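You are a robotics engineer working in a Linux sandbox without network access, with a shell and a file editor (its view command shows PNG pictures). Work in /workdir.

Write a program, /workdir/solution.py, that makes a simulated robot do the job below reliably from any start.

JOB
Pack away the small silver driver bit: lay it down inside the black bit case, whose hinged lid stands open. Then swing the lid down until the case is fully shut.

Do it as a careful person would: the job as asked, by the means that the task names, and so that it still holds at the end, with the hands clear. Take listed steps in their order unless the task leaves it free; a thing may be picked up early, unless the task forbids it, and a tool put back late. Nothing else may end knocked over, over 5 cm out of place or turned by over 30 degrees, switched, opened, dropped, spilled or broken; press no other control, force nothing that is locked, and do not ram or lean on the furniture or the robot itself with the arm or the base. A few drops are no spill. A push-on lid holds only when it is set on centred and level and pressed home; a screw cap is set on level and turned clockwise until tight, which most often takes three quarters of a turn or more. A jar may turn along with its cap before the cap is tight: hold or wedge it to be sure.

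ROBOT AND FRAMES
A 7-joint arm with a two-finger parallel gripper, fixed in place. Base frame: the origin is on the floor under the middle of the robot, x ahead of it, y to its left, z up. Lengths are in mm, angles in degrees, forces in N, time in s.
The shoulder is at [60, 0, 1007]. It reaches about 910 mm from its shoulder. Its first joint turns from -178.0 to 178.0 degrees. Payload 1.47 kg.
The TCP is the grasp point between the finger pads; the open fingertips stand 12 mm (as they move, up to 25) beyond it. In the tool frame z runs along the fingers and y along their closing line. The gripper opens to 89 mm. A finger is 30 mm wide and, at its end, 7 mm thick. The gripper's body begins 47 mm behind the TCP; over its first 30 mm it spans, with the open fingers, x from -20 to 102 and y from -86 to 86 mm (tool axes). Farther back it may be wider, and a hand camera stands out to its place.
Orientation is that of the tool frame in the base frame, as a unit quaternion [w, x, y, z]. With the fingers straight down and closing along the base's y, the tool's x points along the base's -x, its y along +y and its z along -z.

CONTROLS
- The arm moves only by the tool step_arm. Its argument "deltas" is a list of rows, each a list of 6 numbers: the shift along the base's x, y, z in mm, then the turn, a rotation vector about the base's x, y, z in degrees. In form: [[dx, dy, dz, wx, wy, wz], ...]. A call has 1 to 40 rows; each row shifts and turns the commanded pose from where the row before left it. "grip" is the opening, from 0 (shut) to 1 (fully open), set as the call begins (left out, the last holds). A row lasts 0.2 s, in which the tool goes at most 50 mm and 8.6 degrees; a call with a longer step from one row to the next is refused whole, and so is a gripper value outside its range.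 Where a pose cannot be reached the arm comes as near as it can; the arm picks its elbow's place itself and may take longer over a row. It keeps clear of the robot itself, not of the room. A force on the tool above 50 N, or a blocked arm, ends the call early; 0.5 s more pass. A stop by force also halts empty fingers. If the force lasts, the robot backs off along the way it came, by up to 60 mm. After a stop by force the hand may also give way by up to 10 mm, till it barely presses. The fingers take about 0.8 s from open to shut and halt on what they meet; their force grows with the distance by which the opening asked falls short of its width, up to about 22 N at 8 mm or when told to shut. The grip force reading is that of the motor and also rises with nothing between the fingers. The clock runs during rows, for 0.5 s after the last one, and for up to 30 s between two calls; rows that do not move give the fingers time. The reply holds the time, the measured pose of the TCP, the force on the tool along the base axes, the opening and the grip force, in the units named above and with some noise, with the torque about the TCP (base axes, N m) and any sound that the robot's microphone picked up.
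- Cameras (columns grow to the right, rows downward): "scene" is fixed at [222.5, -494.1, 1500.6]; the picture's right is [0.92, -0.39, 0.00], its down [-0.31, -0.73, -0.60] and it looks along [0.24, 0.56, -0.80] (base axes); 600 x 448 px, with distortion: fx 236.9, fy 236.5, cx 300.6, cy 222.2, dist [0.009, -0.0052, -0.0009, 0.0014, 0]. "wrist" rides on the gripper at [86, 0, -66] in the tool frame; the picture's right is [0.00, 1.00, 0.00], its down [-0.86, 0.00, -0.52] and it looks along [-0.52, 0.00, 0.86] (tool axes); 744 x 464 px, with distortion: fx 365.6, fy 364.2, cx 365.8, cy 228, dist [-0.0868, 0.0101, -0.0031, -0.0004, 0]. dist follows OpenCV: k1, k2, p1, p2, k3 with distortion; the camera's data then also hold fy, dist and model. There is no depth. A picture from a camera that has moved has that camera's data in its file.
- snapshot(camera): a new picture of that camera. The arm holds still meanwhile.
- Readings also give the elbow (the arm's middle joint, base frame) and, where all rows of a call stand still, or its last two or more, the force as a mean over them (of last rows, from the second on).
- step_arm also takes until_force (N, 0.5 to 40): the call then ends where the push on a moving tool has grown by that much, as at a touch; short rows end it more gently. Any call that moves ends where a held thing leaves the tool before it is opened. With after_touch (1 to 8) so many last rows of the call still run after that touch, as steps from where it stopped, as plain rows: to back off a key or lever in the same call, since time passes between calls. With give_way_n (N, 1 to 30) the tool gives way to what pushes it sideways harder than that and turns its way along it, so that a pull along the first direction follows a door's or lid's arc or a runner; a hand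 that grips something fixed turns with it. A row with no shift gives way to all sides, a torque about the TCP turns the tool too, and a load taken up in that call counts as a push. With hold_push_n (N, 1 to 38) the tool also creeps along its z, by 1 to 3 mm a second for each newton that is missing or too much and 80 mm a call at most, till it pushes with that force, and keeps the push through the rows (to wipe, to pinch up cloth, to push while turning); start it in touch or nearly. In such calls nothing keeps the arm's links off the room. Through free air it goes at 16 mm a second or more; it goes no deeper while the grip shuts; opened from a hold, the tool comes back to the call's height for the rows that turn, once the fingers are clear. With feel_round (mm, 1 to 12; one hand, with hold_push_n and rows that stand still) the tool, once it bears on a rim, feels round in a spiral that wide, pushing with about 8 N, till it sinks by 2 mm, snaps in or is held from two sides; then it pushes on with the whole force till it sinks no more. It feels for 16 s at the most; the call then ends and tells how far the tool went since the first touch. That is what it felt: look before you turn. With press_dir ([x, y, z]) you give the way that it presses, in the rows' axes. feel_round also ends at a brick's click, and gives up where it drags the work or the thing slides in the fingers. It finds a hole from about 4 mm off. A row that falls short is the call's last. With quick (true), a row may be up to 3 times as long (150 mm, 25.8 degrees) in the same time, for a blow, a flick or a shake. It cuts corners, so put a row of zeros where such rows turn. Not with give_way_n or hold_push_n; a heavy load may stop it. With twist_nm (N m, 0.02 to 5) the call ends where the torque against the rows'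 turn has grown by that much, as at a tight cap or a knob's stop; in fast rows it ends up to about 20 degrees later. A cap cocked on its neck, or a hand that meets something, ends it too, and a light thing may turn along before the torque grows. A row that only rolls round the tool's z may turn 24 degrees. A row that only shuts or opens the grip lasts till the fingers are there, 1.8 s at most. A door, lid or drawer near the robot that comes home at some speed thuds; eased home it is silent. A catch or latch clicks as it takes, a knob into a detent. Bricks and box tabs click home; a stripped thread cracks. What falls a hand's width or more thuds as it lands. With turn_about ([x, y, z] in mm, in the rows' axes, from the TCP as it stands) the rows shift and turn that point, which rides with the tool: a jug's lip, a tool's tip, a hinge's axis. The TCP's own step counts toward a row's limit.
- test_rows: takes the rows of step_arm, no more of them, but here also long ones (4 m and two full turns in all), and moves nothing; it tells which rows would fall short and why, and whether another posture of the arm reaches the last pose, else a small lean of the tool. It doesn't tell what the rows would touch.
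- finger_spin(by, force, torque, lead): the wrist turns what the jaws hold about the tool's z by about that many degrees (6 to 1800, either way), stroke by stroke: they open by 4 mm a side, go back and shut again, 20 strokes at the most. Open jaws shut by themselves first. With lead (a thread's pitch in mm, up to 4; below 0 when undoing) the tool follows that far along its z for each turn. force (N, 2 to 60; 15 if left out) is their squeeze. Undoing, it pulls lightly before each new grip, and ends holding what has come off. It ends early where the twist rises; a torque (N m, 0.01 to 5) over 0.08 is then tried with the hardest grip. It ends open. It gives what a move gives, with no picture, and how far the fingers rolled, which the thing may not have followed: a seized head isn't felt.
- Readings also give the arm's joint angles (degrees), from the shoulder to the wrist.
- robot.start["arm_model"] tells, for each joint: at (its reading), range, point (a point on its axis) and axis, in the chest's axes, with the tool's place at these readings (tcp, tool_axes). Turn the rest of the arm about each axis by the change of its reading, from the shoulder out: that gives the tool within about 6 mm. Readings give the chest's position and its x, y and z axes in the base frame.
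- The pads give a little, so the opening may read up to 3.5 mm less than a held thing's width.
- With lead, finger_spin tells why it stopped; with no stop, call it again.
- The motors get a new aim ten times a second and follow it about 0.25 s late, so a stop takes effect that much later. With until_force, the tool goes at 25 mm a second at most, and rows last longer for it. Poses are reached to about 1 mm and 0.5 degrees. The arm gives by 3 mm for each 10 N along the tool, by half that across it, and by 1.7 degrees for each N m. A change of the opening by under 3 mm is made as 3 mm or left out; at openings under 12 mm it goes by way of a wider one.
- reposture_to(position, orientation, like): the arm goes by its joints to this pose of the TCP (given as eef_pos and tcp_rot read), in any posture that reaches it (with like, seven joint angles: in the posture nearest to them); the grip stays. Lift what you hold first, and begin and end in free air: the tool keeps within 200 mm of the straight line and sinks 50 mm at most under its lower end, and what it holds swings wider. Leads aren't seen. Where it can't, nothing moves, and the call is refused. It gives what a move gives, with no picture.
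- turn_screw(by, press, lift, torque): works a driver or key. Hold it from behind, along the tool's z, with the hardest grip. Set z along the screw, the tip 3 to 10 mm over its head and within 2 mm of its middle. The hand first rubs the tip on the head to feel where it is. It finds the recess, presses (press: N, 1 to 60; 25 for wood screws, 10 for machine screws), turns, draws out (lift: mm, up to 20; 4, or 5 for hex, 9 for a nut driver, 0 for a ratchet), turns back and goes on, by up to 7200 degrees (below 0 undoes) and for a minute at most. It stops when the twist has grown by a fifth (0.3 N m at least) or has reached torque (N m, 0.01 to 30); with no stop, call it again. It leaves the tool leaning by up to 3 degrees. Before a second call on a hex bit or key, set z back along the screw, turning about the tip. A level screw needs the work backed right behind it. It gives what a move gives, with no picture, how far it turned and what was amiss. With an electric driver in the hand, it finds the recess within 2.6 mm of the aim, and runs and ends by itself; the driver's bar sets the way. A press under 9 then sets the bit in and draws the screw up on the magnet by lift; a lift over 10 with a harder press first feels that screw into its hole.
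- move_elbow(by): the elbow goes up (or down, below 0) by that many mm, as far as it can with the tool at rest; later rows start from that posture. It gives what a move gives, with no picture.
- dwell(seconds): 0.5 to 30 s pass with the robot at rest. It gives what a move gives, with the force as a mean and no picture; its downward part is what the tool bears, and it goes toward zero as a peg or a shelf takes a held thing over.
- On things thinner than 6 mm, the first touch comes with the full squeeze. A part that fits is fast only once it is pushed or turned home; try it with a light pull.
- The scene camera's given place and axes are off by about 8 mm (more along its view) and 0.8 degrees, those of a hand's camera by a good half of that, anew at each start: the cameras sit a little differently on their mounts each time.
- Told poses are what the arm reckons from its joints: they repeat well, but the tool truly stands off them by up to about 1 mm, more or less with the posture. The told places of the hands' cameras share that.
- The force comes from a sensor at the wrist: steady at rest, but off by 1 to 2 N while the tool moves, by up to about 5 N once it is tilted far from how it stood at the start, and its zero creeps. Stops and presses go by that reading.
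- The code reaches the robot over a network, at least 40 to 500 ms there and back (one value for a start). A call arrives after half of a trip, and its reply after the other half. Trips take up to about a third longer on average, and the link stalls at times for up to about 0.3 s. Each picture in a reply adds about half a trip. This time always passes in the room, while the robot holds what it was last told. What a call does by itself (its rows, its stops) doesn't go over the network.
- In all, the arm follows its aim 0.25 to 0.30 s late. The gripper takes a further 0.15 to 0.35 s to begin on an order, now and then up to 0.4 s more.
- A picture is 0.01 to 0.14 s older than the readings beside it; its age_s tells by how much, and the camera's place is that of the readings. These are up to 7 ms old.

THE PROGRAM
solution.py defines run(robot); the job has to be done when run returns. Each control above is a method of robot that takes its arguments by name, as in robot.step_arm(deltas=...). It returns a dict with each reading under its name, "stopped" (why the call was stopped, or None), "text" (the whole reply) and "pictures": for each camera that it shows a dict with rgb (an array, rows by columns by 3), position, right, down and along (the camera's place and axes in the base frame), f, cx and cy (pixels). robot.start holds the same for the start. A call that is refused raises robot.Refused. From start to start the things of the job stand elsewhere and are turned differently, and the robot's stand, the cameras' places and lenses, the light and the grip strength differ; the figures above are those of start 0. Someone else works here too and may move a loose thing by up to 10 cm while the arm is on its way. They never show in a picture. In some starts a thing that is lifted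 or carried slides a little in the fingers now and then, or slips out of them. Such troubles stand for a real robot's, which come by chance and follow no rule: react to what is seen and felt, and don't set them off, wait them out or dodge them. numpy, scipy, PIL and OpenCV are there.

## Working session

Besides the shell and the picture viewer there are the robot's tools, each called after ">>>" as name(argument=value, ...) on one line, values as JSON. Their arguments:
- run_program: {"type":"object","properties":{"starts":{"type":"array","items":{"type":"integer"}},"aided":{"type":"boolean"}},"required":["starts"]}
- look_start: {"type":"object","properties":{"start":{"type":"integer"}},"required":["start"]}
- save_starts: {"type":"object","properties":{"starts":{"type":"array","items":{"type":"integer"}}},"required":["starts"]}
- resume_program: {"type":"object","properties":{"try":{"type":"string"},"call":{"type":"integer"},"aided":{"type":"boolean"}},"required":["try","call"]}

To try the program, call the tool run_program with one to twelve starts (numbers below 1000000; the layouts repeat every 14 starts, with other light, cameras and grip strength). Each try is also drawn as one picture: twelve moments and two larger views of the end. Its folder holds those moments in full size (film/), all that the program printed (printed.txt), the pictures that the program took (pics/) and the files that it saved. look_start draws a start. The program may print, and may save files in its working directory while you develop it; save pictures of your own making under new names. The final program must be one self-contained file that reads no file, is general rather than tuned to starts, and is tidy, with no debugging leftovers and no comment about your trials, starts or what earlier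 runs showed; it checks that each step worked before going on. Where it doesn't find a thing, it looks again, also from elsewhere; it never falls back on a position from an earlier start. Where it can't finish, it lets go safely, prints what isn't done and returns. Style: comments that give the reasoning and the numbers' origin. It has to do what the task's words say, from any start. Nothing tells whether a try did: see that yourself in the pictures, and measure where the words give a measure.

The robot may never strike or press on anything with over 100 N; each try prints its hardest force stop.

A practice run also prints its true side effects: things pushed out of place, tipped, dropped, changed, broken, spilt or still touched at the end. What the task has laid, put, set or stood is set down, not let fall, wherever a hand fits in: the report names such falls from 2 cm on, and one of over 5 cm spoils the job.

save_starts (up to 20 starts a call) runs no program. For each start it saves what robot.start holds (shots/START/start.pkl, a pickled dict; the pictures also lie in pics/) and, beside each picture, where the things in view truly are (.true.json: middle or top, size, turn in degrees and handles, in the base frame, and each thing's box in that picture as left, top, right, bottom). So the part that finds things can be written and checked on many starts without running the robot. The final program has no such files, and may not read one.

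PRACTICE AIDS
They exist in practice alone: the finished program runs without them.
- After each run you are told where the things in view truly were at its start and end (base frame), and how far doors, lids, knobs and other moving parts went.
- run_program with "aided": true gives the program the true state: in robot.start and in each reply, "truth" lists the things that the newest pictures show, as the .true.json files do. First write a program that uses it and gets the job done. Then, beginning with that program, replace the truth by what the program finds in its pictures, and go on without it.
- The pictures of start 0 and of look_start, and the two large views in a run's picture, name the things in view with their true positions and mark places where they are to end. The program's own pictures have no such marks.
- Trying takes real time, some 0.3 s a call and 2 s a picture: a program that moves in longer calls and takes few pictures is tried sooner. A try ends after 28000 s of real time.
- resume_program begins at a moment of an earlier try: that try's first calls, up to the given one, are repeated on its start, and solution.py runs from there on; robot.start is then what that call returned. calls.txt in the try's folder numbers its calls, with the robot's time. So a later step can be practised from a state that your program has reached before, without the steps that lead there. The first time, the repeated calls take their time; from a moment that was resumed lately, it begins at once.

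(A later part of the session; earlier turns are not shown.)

View /tmp/a.png

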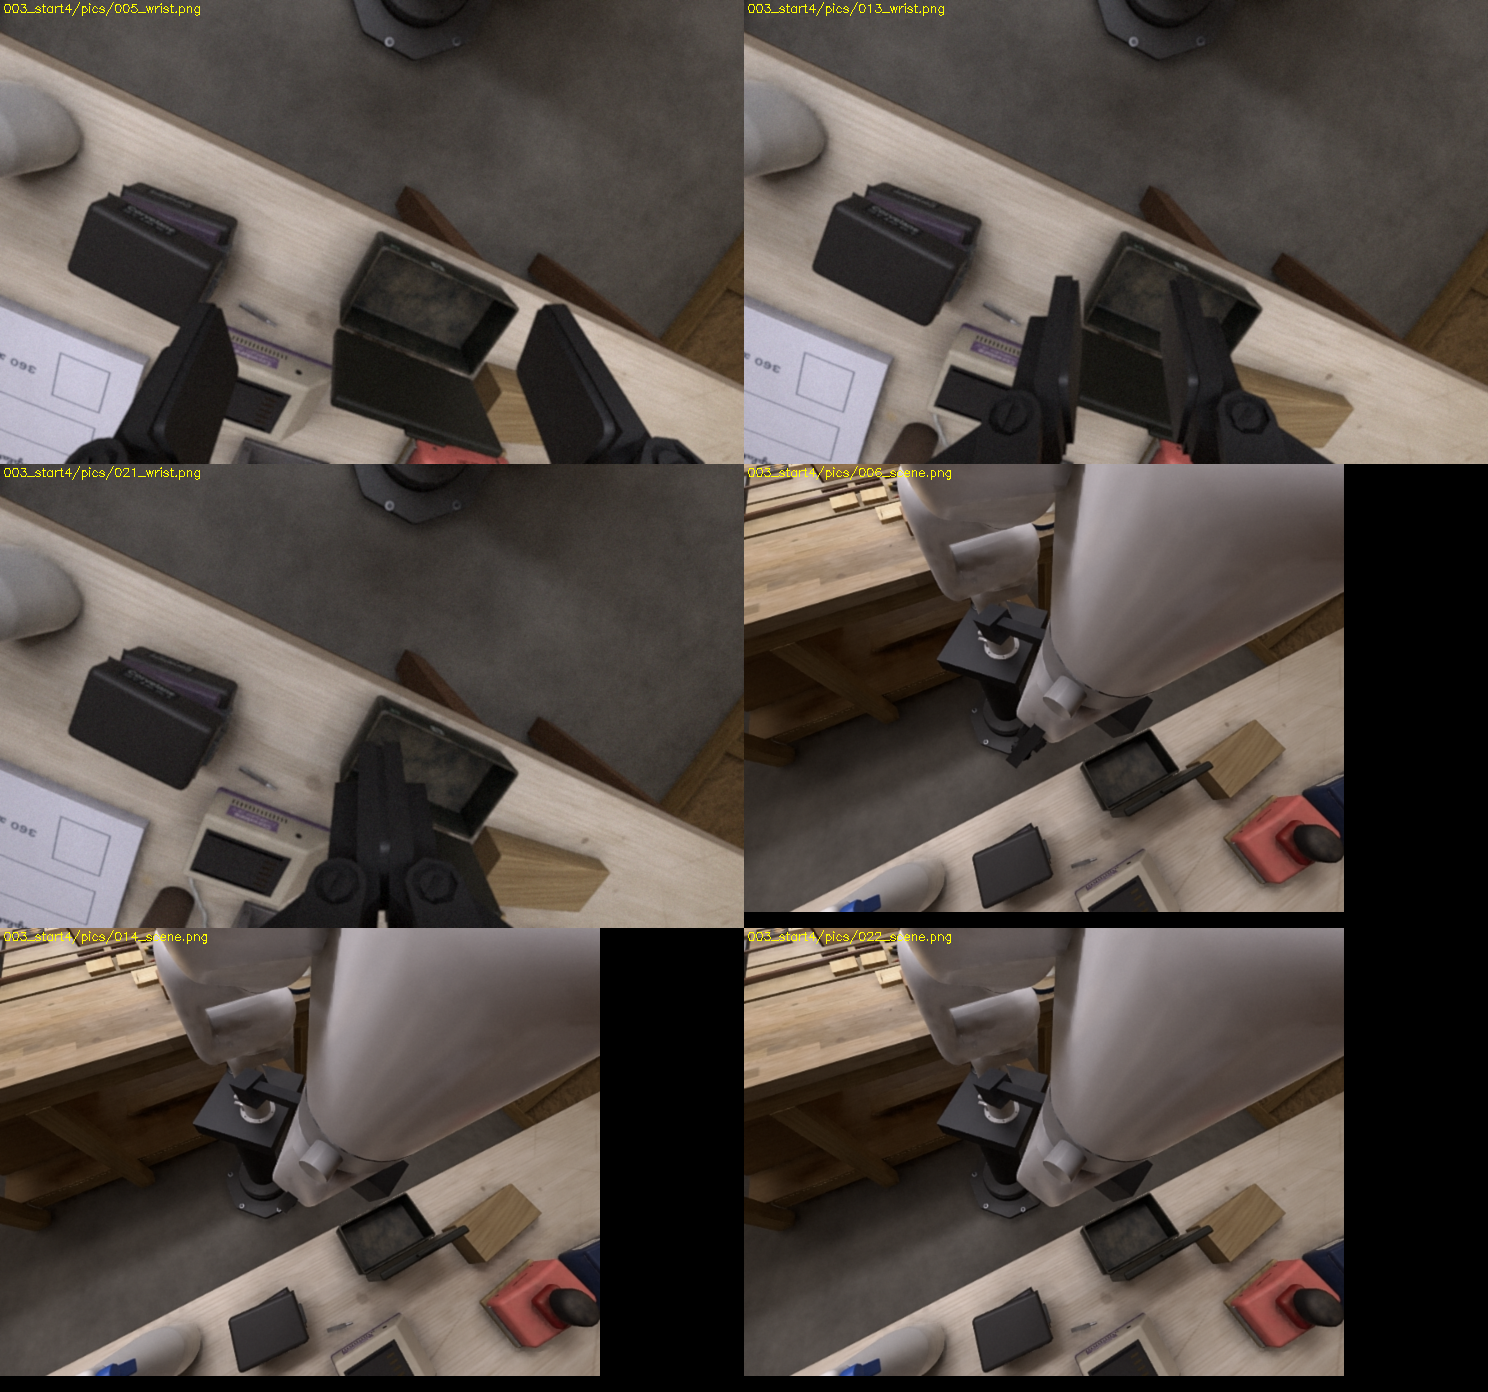

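```bash
cd /workdir; python3 - <<'EOF'
import pickle,numpy as np,cv2
from scipy.spatial.transform import Rotation as Rot
s=pickle.load(open('shots/4/start.pkl','rb'));m=s['arm_model']
def fk(q):
    R=np.eye(3);t=np.zeros(3);pts=[]
    for a,p,ax,qq in zip(m['at'],m['point'],m['axis'],q):
        p=np.array(p);pts.append(R@p+t)
        r=Rot.from_rotvec(np.radians(qq-a)*np.array(ax)/np.linalg.norm(ax)).as_matrix()
        t=t+R@(p-r@p);R=R@r
    return R@m['tcp']+t+[0,0,1007],pts
print(fk([-48.9, 33.0, 2.6, 25.6, -6.5, 133.9, 147.6]))
print(np.round(fk([0]*7)[1],1),fk([0]*7)[0])
for q4 in range(-3,50,4):
    p=fk([0,0,0,q4,0,0,0])[1];print(q4,np.linalg.norm(p[4]-p[0]))
ims=[]
for i,box in ((4,(100,0,330,230)),(0,(150,20,380,250)),(14,(90,0,320,230)),(2,(0,60,230,290)),(11,(100,0,330,230)),(8,(370,0,600,230))):
    im=pickle.load(open(f'shots/{i}/start.pkl','rb'))['pictures']['scene']['rgb'][box[1]:box[3],box[0]:box[2],::-1]
    im=(255*(im/255.)**0.6).astype(np.uint8)
    ims.append(cv2.resize(im,None,fx=2,fy=2,interpolation=cv2.INTER_CUBIC))
cv2.imwrite('/tmp/b.png',np.vstack([np.hstack(ims[:3]),np.hstack(ims[3:])]))
EOF
```

```text
(array([ 363.24923315, -367.58676991, 1212.14041335]), [array([60.,  0.,  0.]), array([60.,  0.,  0.]), array([ 164.90735354, -120.28356246,  245.72189926]), array([ 195.59964541, -151.83716305,  217.19465772]), array([ 363.87571454, -339.30405347,  461.85358266]), array([ 363.87571454, -339.30405347,  461.85358266]), array([ 391.98448478, -385.49899032,  351.06339877])])
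[[ 6.000e+01  0.000e+00  0.000e+00]
 [ 6.000e+01  0.000e+00  0.000e+00]
 [ 6.000e+01 -0.000e+00  2.930e+02]
 [ 1.125e+02  0.000e+00  2.930e+02]
 [ 3.500e+01  1.000e-01  6.355e+02]
 [ 3.500e+01  1.000e-01  6.355e+02]
 [-4.110e+01 -0.000e+00  7.325e+02]] [-4.11649792e+01 -1.62666921e-02  1.88934470e+03]
-3 632.4529566557472
1 637.1111491865423
5 640.9987955997716
9 644.1110566691856
13 646.4440601249981
17 647.9949042614203
21 648.7616606659755
25 648.7433760453306
29 647.9400731313461
33 646.3527506594453
37 643.983382419486
41 640.8349153874238
45 636.9112669544604
49 632.217321279385
```

View /tmp/b.png

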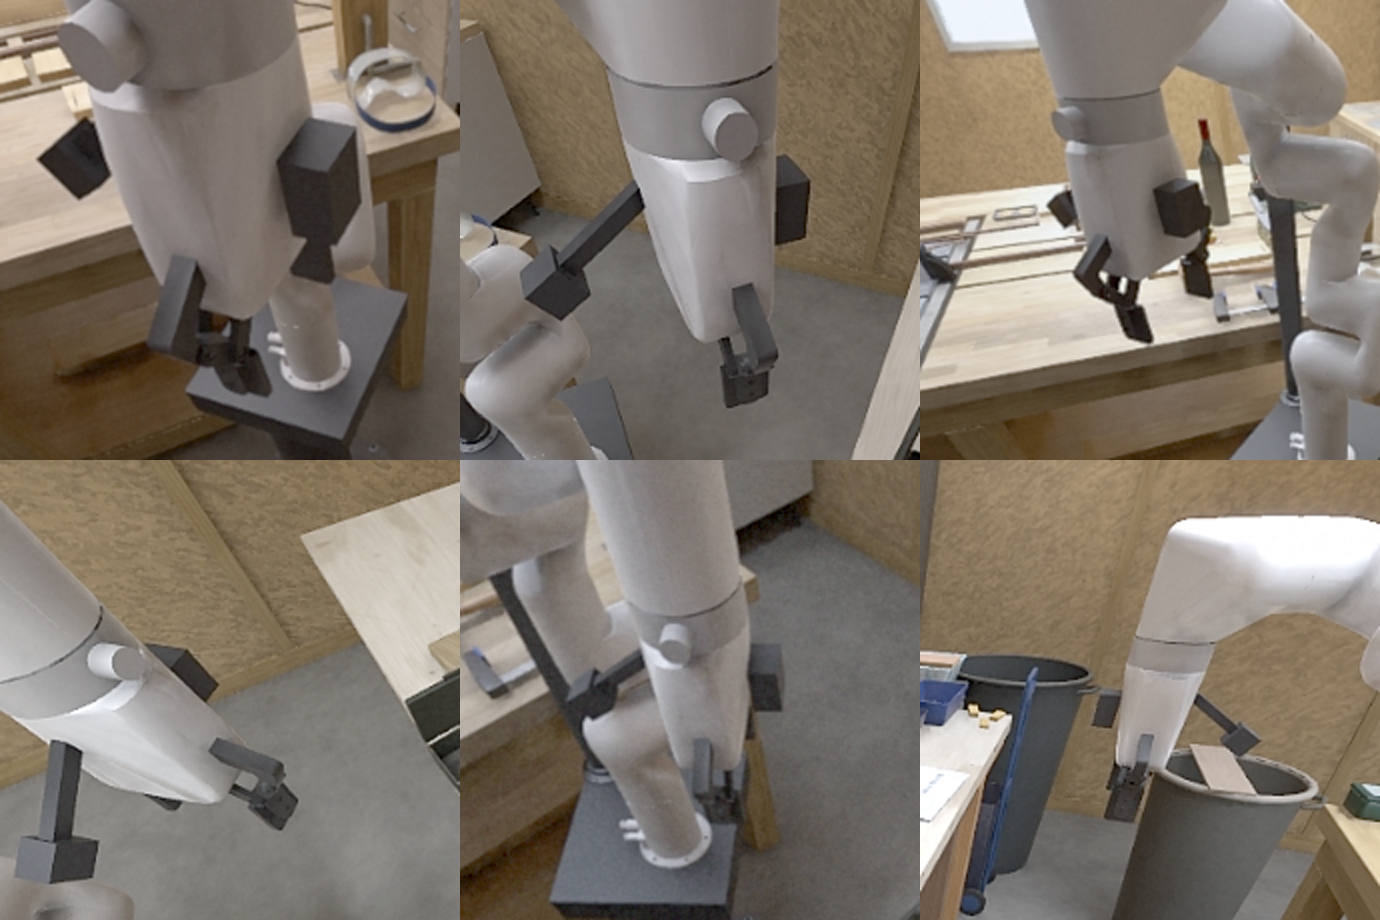

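```bash
cd /workdir; cat > dev/base.py <<'EOF'
import numpy as np, time, pickle, os
from scipy.spatial.transform import Rotation as Rot
UP=np.array([0,0,1.])
def unit(v): v=np.asarray(v,float); return v/np.linalg.norm(v,axis=-1,keepdims=True)
def turn(axis,deg): return Rot.from_rotvec(np.radians(deg)*unit(axis)).as_matrix()
def heading(deg): return np.array([np.cos(np.radians(deg)),np.sin(np.radians(deg)),0])
def rot_of(r):
    w,x,y,z=r['tcp_rot']; return Rot.from_quat([x,y,z,w]).as_matrix()
def down(yaw,tilt=0):
    c,s=np.cos(np.radians(yaw)),np.sin(np.radians(yaw))
    R=np.array([[c,s,0],[s,-c,0],[0,0,-1.]])
    return R@Rot.from_euler('y',tilt,degrees=True).as_matrix()
class Kin:
    def __init__(s,start):
        m=start['arm_model']; C=np.array(start['chest axes']).T; o=np.array(start['chest position'])
        s.at=np.array(m['at']); s.range=np.array(m['range']); s.point=np.array(m['point'])@C.T+o
        s.axis=unit(np.array(m['axis'])@C.T); s.tcp=C@m['tcp']+o
        s.R0=Rot.from_matrix(C@np.array(m['tool_axes']).T).as_matrix()
    def fk(s,q):
        q=np.atleast_2d(q); n=len(q); R=np.tile(np.eye(3),(n,1,1)); t=np.zeros((n,3)); P=[];A=[]
        for j in range(7):
            P.append(R@s.point[j]+t); A.append(R@s.axis[j])
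            R=R@Rot.from_rotvec(np.radians(q[:,j]-s.at[j])[:,None]*s.axis[j]).as_matrix()
            t=P[-1]-R@s.point[j]
        return R@s.tcp+t,R@s.R0,np.stack(P,1),np.stack(A,1)
    def ik(s,p,R):
        p=np.atleast_2d(p); R=np.reshape(R,(-1,3,3)); n=len(p)
        az=np.degrees(np.arctan2(p[:,1]-s.point[0,1],p[:,0]-s.point[0,0]))
        q=np.tile([0,20,0,75,0,80,0.],(n,1)); q[:,0]=az
        _,R1,_,_=s.fk(q)
        M=np.swapaxes(R1,1,2)@R
        q[:,6]=np.degrees(np.arctan2(M[:,1,0]-M[:,0,1],M[:,0,0]+M[:,1,1]))
        free=[0,1,3,4,5,6]
        for it in range(30):
            p1,R1,P,A=s.fk(q)
            e=np.c_[p-p1,200*Rot.from_matrix(R@np.swapaxes(R1,1,2)).as_rotvec()]
            J=np.concatenate([np.cross(A,p1[:,None]-P),200*A],2)[:,free]
            d=np.linalg.solve(J@np.swapaxes(J,1,2)+30*np.eye(6),J@e[...,None])[...,0]
            d=np.degrees(d); d/=np.maximum(1,np.abs(d).max(1,keepdims=True)/20)
            q[:,free]+=d; q[:,3]=np.maximum(q[:,3],33)
        q[:,6]=(q[:,6]+180)%360-180
        ok=(np.linalg.norm(e,axis=1)<1)&(q>s.range[:,0]+3).all(1)&(q<s.range[:,1]-3).all(1)
        return q,ok
CAM=np.array([86,0,-66.])
class A:
    def __init__(s,robot): s.r=robot; s.last=robot.start; s.shots=[]; s.truth={}; s.upd(robot.start); s.k=Kin(robot.start); s.sh=s.k.point[0]
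    def upd(s,r):
        if 'eef_pos' in r: s.last=r
        for t in r.get('truth') or []:
            s.truth[t['name']+('_in' if 'top' in t else '')]=t
        return r
    @property
    def p(s): return np.array(s.last['eef_pos'],float)
    @property
    def R(s): return rot_of(s.last)
    @property
    def q(s): return np.array(s.last['joint angles'],float)
    def follow(s,P,Rs,still=1,**k):
        P=np.vstack([s.p,P]);Rs=np.concatenate([s.R[None],Rs])
        rows=np.c_[np.diff(P,axis=0),np.degrees(Rot.from_matrix(Rs[1:]@np.swapaxes(Rs[:-1],1,2)).as_rotvec())].tolist()+[[0.]*6]*still
        for i in range(0,len(rows),40):
            r=s.upd(s.r.step_arm(deltas=rows[i:i+40],**k))
            if 'reach' in r['text']: print([l for l in r['text'].split('\n') if 'reach' in l])
            if r['stopped']: print('stopped',r['stopped']); break
        return r
    def go(s,p,R=None,step=30,ang=7,**k):
        R=s.R if R is None else R
        d=np.array(p)-s.p; w=Rot.from_matrix(R@s.R.T).as_rotvec()
        n=max(1,int(np.ceil(max(np.linalg.norm(d)/step,np.degrees(np.linalg.norm(w))/ang))))
        t=np.arange(1,n+1)[:,None]/n
        return s.follow(s.p+t*d,Rot.from_rotvec(t*w).as_matrix()@s.R,**k)
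    def swing(s,p,R,**k):
        q,ok=s.k.ik(p,R)
        if not ok[0]: print('no ik',p,q.round()); return None
        t=np.linspace(0,1,41)[:,None]
        P,Rs,_,_=s.k.fk(s.q+t*(q-s.q))
        n=int(np.ceil(40*max(np.linalg.norm(np.diff(P,axis=0),axis=1).max()/35,np.degrees(Rot.from_matrix(Rs[1:]@np.swapaxes(Rs[:-1],1,2)).magnitude().max())/7.5)))
        t=np.arange(1,n+1)[:,None]/n
        P,Rs,_,_=s.k.fk(s.q+t*(q-s.q))
        return s.follow(P,Rs,**k)
    def az(s,p): return np.degrees(np.arctan2(p[1]-s.sh[1],p[0]-s.sh[0]))
    def snap(s,cam='wrist',tag=''):
        r=s.upd(s.r.snapshot(camera=cam))
        s.shots.append(dict(cam=cam,tag=tag,pic=r['pictures'][cam],p=s.p,R=s.R,w=s.last['grip_width'],truth=dict(s.truth),q=s.last['joint angles']))
        return r
    def save(s): pickle.dump(s.shots,open('shots.pkl','wb'))
EOF
cat > solution.py <<'EOF'
import sys; sys.path.insert(0,'/workdir/dev')
from base import *
def run(robot):
    a=A(robot)
    sc=robot.start['pictures']['scene']
    al,dn,rt=sc['along'],sc['down'],sc['right']
    mid=sc['position']+al*230
    for nm,R in (('side',np.c_[rt,np.cross(dn,rt),dn]),('back',np.c_[al,np.cross(dn,al),dn]),('front',np.c_[-al,np.cross(dn,-al),dn])):
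        R=Rot.from_matrix(R).as_matrix()
        if a.swing(mid+70*dn,R,grip=1) is None: continue
        print(nm,a.p,a.q);a.snap('scene',nm)
        a.go(a.p,grip=0.25,still=4);a.snap('scene',nm)
    lid=a.truth['bit case lid']; piv=np.array(lid['pivot']); c=np.array(a.truth['bit case_in']['top'])
    fw=unit((c-piv)*[1,1,0]); yaw=np.degrees(np.arctan2(fw[1],fw[0]))
    R=down(yaw,10)
    a.swing(piv-fw*45+UP*220,R,grip=0)
    a.snap()
    tip=lambda p:p-R[:,2]*25
    a.go(tip(piv-fw*45+UP*85),R); a.snap(); a.snap('scene')
    for x in np.arange(-30,20,6):
        r=a.go(tip(piv+fw*x+UP*85),R,step=3,still=2); a.snap('scene')
        print(x,a.truth['bit case lid']['now'],a.truth['bit case_in']['top'],r['contact_force'],r.get('mean force'),[l for l in r['text'].split('\n') if 'sound' in l or 'heard' in l])
    for ang in np.arange(70,5,-8):
        r=a.go(tip(piv+85*(fw*np.cos(np.radians(ang))+UP*np.sin(np.radians(ang)))),R,step=3,still=2,until_force=10); a.snap('scene')
        print('ang',ang,a.truth['bit case lid']['now'],a.truth['bit case_in']['top'],a.p,r['contact_force'],r.get('mean force'),[l for l in r['text'].split('\n') if 'sound' in l or 'heard' in l])
        if r['stopped']: print(r['text']);break
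    a.go(a.p+UP*100);a.snap();a.snap('scene');print(a.truth['bit case lid'])
    a.save()
EOF
```

```text
(no output)
```

>>> run_program(starts=[0], aided=true)

```text
start 0: the program ran to its end; ended at 71 s after 56 calls; force stops 0; side effects: none; picture: runs/004_start0/film.png
truly, at the start (base frame, mm): driver bit middle [582.0, -453.0, 918.0], turned 85.0 degrees; bit case top [490.0, -371.0, 919.0], turned 37.0 degrees; bit case lid middle [456.0, -326.0, 1016.0], turned to 90.1 degrees (shut 0.0, open 105.0); pack five release button middle [331.0, -527.0, 982.0], slid to -0.0 (shut 0.0, open 4.0); battery pack middle [290.0, -561.0, 990.0], turned -140.0 degrees; bit case middle [490.0, -371.0, 940.0], turned 37.0 degrees; pack four release button middle [321.0, -522.0, 948.0], slid to -0.0 (shut 0.0, open 4.0); battery pack middle [286.0, -562.0, 940.0], turned -131.0 degrees
truly, at the end (base frame, mm): driver bit middle [582.0, -453.0, 918.0], turned 85.0 degrees; bit case lid middle [491.0, -372.0, 972.0], turned to -0.0 degrees (shut 0.0, open 105.0); bit case middle [491.0, -372.0, 940.0], turned 37.0 degrees; battery charger middle [492.0, -554.0, 944.0], turned -135.0 degrees; pack five release button middle [331.0, -527.0, 982.0], slid to -0.0 (shut 0.0, open 4.0); hand sander middle [733.0, -370.0, 984.0], turned -130.0 degrees; timber wedge middle [670.0, -235.0, 944.0], turned -131.0 degrees; pack four release button middle [321.0, -522.0, 948.0], slid to -0.0 (shut 0.0, open 4.0); drill guide middle [650.0, -601.0, 974.0], turned -135.0 degrees; battery pack middle [290.0, -561.0, 990.0], turned -140.0 degrees; battery pack middle [286.0, -562.0, 940.0], turned -131.0 degrees; flat carpenter pencil middle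 [555.0, -718.0, 1007.0], turned -135.0 degrees; pencil cup middle [555.0, -718.0, 955.0], turned -135.0 degrees; hinge middle [824.0, -633.0, 1007.0], turned -135.0 degrees; steel bench weight middle [905.0, -255.0, 1016.0], turned -135.0 degrees; fixings box lid middle [911.0, -545.0, 1064.0], turned -135.0 degrees
truly, parts that move: bit case lid turns from 0 (shut) to 105 (open) degrees: 90.1 at the start, -0 to 90.1 on the way, -0 at the end; pack five release button slides from 0 (shut) to 4 (open) mm: -0 at the start, -0 to -0 on the way, -0 at the end; pack four release button slides from 0 (shut) to 4 (open) mm: -0 at the start, -0 to -0 on the way, -0 at the end
side [ 255.2 -417.1 1275. ] [-34.7 -19.4  -6.  104.1 -52.5  79.4 -15.2]
back [ 254.7 -417.9 1274.9] [ -26.3  -19.9  -12.3  103.9  -55.    81.2 -103.4]
front [ 255.9 -417.2 1275.3] [-42.3 -18.9  -0.4 103.9 -50.2  77.9  73.6]
-30 90.1 [490.0, -371.0, 919.0] [0.0, 0.0, -0.1] [-0.03, 0.04, 0.07] []
-24 87.5 [490.0, -371.0, 919.0] [0.1, 0.2, 0.0] [-0.08, 0.09, 0.17] []
-18 83.7 [490.0, -371.0, 919.0] [0.2, 0.1, -0.1] [-0.06, 0.1, 0.07] []
-12 79.7 [490.0, -371.0, 919.0] [-0.2, -0.1, 0.1] [-0.29, 0.17, 0.02] []
-6 75.5 [490.0, -371.0, 919.0] [-0.2, 0.4, -0.2] [-0.1, 0.33, -0.1] []
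0 71.9 [490.0, -371.0, 919.0] [-0.1, 0.2, -0.1] [-0.04, 0.18, -0.04] []
6 68.6 [490.0, -371.0, 919.0] [-0.2, 0.3, 0.0] [-0.21, 0.07, 0.02] []
12 64.0 [490.0, -371.0, 919.0] [0.1, 0.5, -0.2] [0.06, 0.32, -0.16] []
18 -0.0 [490.0, -371.0, 919.0] [-0.1, 0.3, -0.1] [0.03, 0.18, 0.02] ['heard: click']
ang 70 -0.0 [490.0, -371.0, 919.0] [ 474.6 -350.9 1069.1] [-0.2, 0.2, -0.2] [-0.14, 0.25, -0.11] []
ang 62 -0.0 [490.0, -371.0, 919.0] [ 481.9 -358.9 1064.3] [-0.2, 0.1, 0.1] [-0.23, 0.2, 0.01] []
ang 54 -0.0 [490.0, -371.0, 919.0] [ 487.7 -368.  1058.7] [0.0, 0.3, 0.1] [0.0, 0.17, 0.13] []
ang 46 -0.0 [490.0, -371.0, 919.0] [ 492.4 -374.4 1050.9] [-0.2, 0.2, -0.1] [-0.14, 0.15, 0.01] []
ang 38 -0.0 [490.0, -371.0, 919.0] [ 497.6 -381.  1041.7] [-0.1, 0.0, 0.1] [-0.06, 0.16, 0.06] []
ang 30 -0.0 [490.0, -371.0, 919.0] [ 501.9 -386.2 1032.1] [0.0, 0.2, 0.4] [0.01, 0.19, 0.1] []
ang 22 -0.0 [490.0, -371.0, 919.0] [ 504.5 -390.9 1021.4] [-0.3, 0.4, 0.1] [-0.27, 0.34, 0.18] []
ang 14 -0.0 [490.0, -371.0, 919.0] [ 506.6 -393.4 1010.4] [-0.2, 0.2, 0.1] [-0.23, 0.25, 0.28] []
ang 6 -0.0 [491.0, -372.0, 919.0] [ 508.4 -395.6 1005.1] [-2.2, 2.2, 9.1] [-2.53, 2.19, 9.15] []
{'name': 'bit case lid', 'centre': [491.0, -372.0, 972.0], 'handles': [[525.0, -417.0, 971.0]], 'moves': 'turns', 'axis': [-0.8, -0.6, 0.0], 'pivot': [461.0, -332.0, 965.0], 'now': -0.0, 'shut_open': [0.0, 105.0]}
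```

View /workdir/runs/004_start0/film.png

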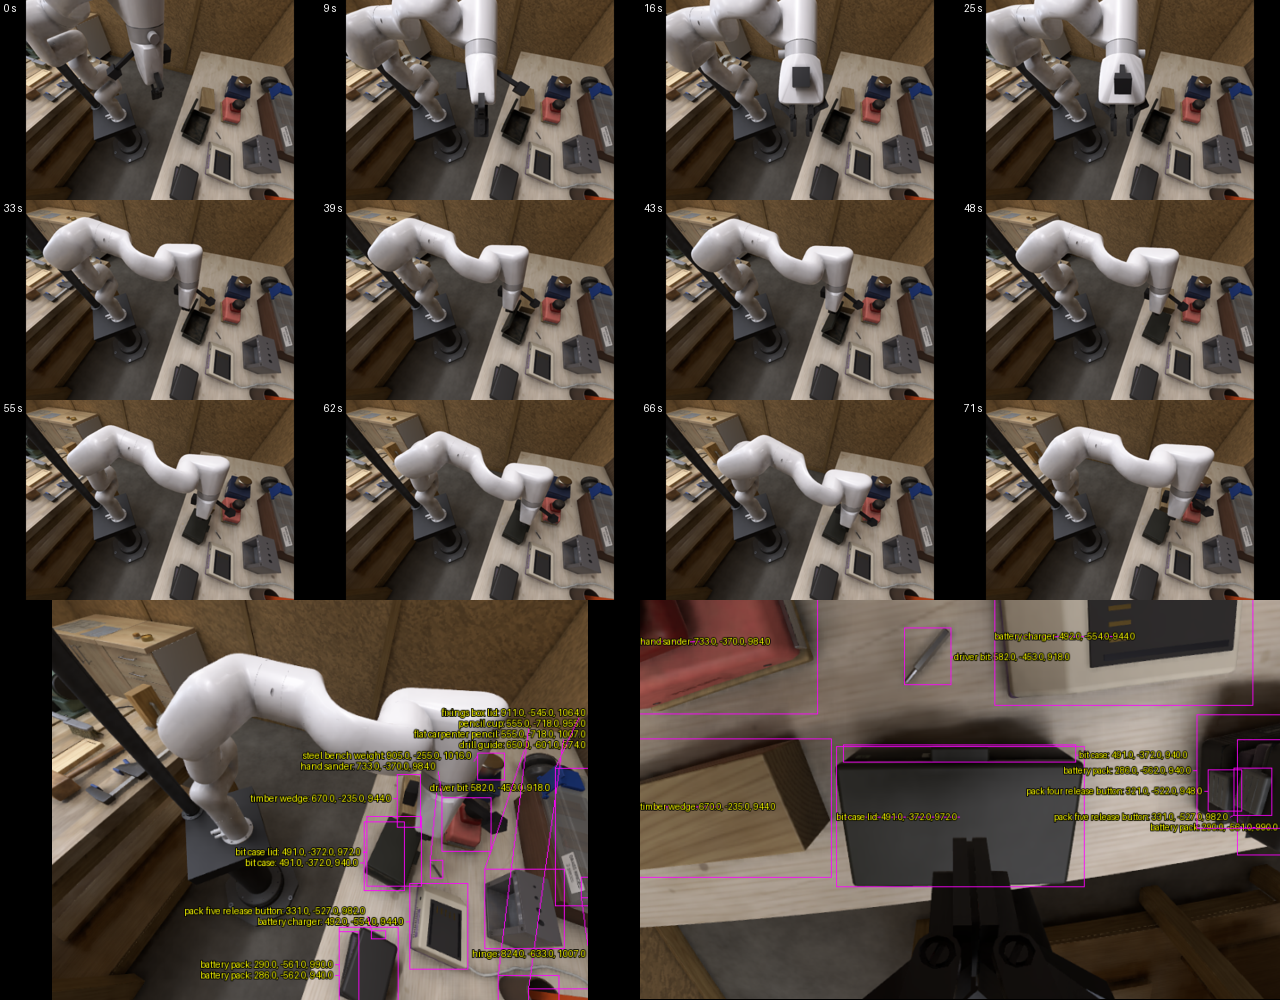

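```bash
cd /workdir; cat > dev/ov.py <<'EOF'
import pickle,numpy as np,cv2
def proj(pic,X):
    R=np.array([pic['right'],pic['down'],pic['along']]);c=(np.atleast_2d(X)-pic['position'])@R.T
    K=np.array([[pic['f'],0,pic['cx']],[0,pic['fy'],pic['cy']],[0,0,1]])
    return cv2.projectPoints(c,np.zeros(3),np.zeros(3),K,np.array(pic['dist'],float))[0][:,0]
EOF
python3 - <<'EOF'
import sys;sys.path.insert(0,'dev')
from ov import *
S=pickle.load(open('runs/004_start0/shots.pkl','rb'))
out=[]
for s in [S[0],S[1],S[2],S[3]]:
    im=(255*(s['pic']['rgb'][...,::-1]/255.)**0.6).astype(np.uint8)
    Z=2.4;im=cv2.resize(im,None,fx=Z,fy=Z,interpolation=cv2.INTER_CUBIC)
    ax=0 if s['tag']=='side' else 1
    for k in range(-120,121,20):
        for a,b in (((k,-200),(k,40)),((-120,k-80),(120,k-80))):
            P=np.zeros((2,3));P[:,ax]=[a[0],b[0]];P[:,2]=[a[1],b[1]]
            u=(proj(s['pic'],P@s['R'].T+s['p'])+.5)*Z
            z=(a[0]==b[0]==0) or (a[1]==b[1]==0)
            cv2.line(im,tuple(u[0].astype(int)),tuple(u[1].astype(int)),(0,0,255) if z else (0,200,0),1)
    out.append(im[190:890,370:1070])
cv2.imwrite('/tmp/b.png',np.vstack([np.hstack(out[:2]),np.hstack(out[2:])]))
EOF
```

```text
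(no output)
```

View /tmp/b.png

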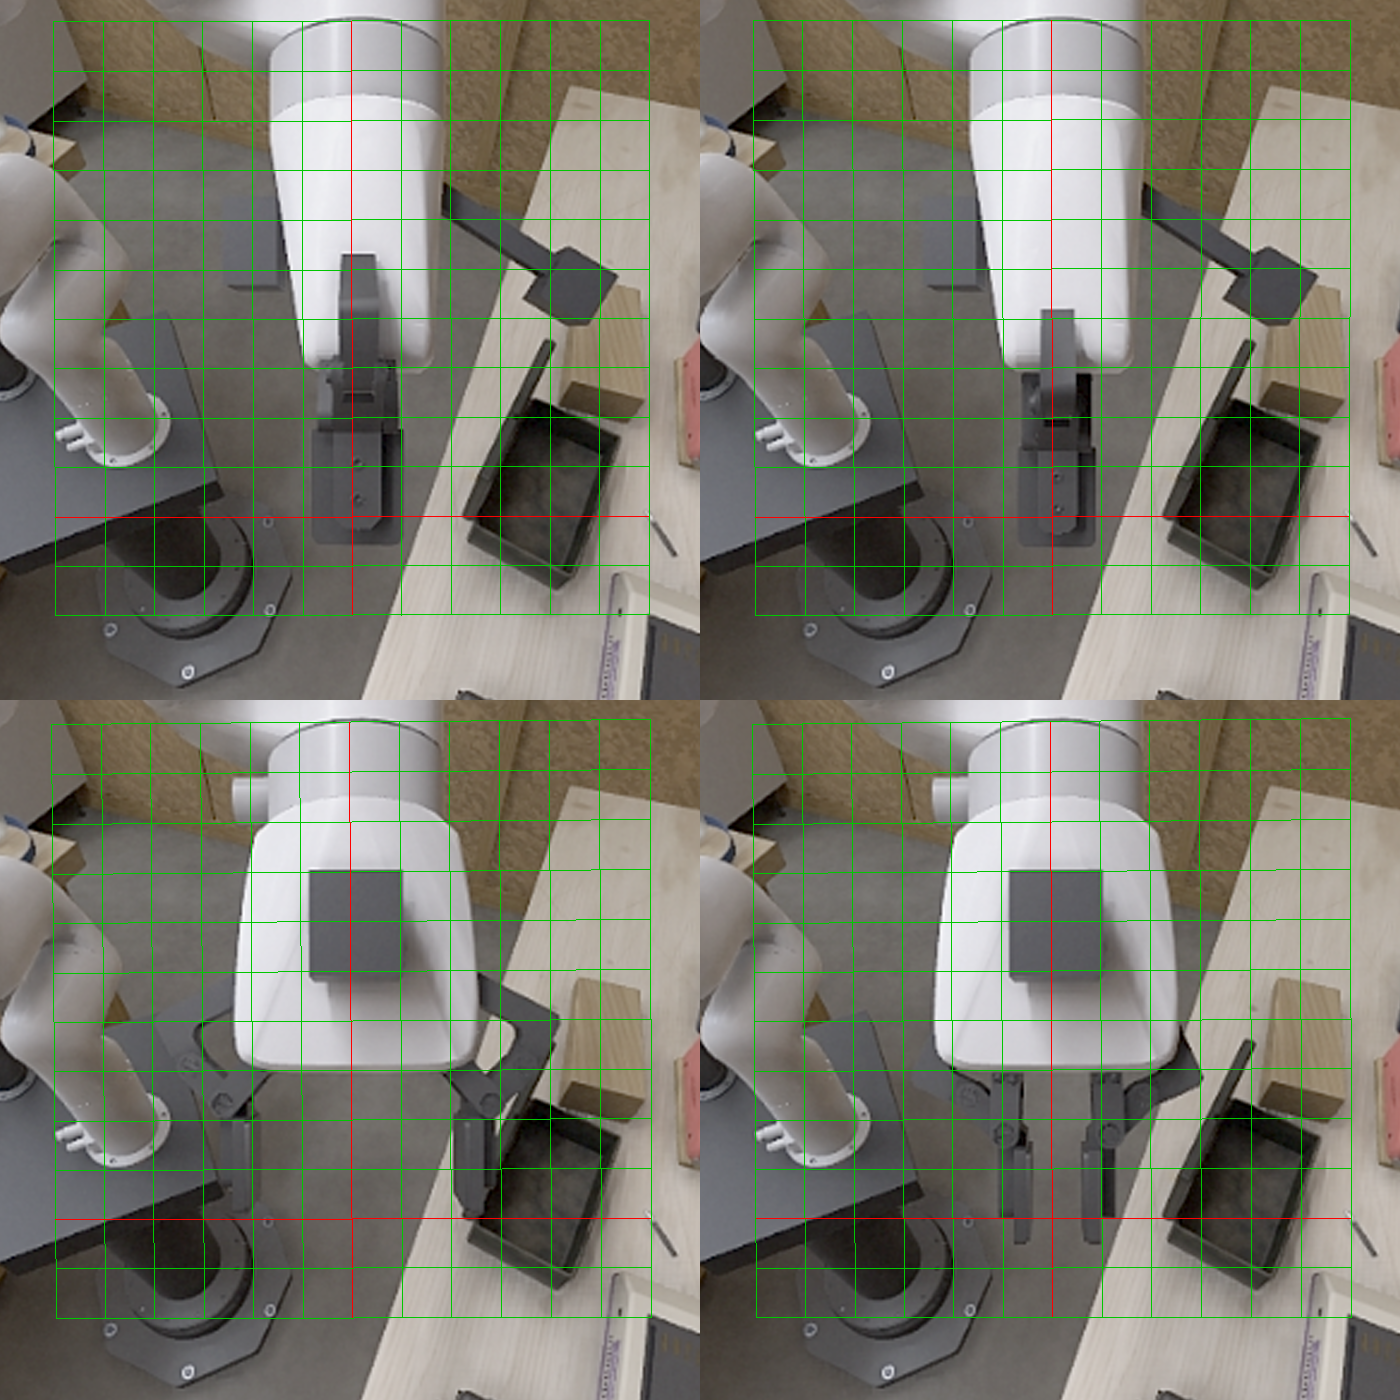

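```bash
cd /workdir; cat >> dev/base.py <<'EOF'
def look_pose(a,C,T,roll=0):
    pic=a.r.start['pictures']['wrist'];R0=rot_of(a.r.start)
    M=R0.T@np.c_[pic['right'],pic['down'],pic['along']]
    al=unit(T-C); dn=-heading(a.az(C)+roll); dn=unit(dn-al*(dn@al))
    R=Rot.from_matrix(np.c_[np.cross(dn,al),dn,al]@M.T).as_matrix()
    return C-R@CAM,R
EOF
cat > solution.py <<'EOF'
import sys; sys.path.insert(0,'/workdir/dev')
from base import *
def run(robot):
    a=A(robot)
    a.snap('scene')
    c=np.array(a.truth['bit case_in']['top']); b=np.array(a.truth['driver bit']['centre'])
    rng=np.random.default_rng(int(abs(a.p[0]*10)))
    az=a.az(c)+rng.uniform(-9,9)
    a.go([a.p[0],a.p[1],max(a.p[2],1280)])
    for d in (-36,-18,0,18):
        C=a.sh*[1,1,0]+heading(az+d)*(570 if d%36 else 640)+UP*1370
        if a.swing(*look_pose(a,C,C-UP*400),grip=1): a.snap(tag='sweep')
    m=(b+c)/2; e=heading(a.az(m)); t=np.cross(UP,e)
    for dr,dt,roll in ((-30,150,35),(-170,0,0),(-30,-150,-35),(60,0,0)):
        C=m*[1,1,0]+e*dr+t*dt+UP*1365
        for k in range(10):
            p,R=look_pose(a,C,m-e*30,roll)
            if a.k.ik(p,R)[1][0]:break
            C=C-e*20
        if a.swing(p,R): a.snap(tag='ring')
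        else: print('miss',dr,dt)
    a.save()
EOF
```

```text
(no output)
```

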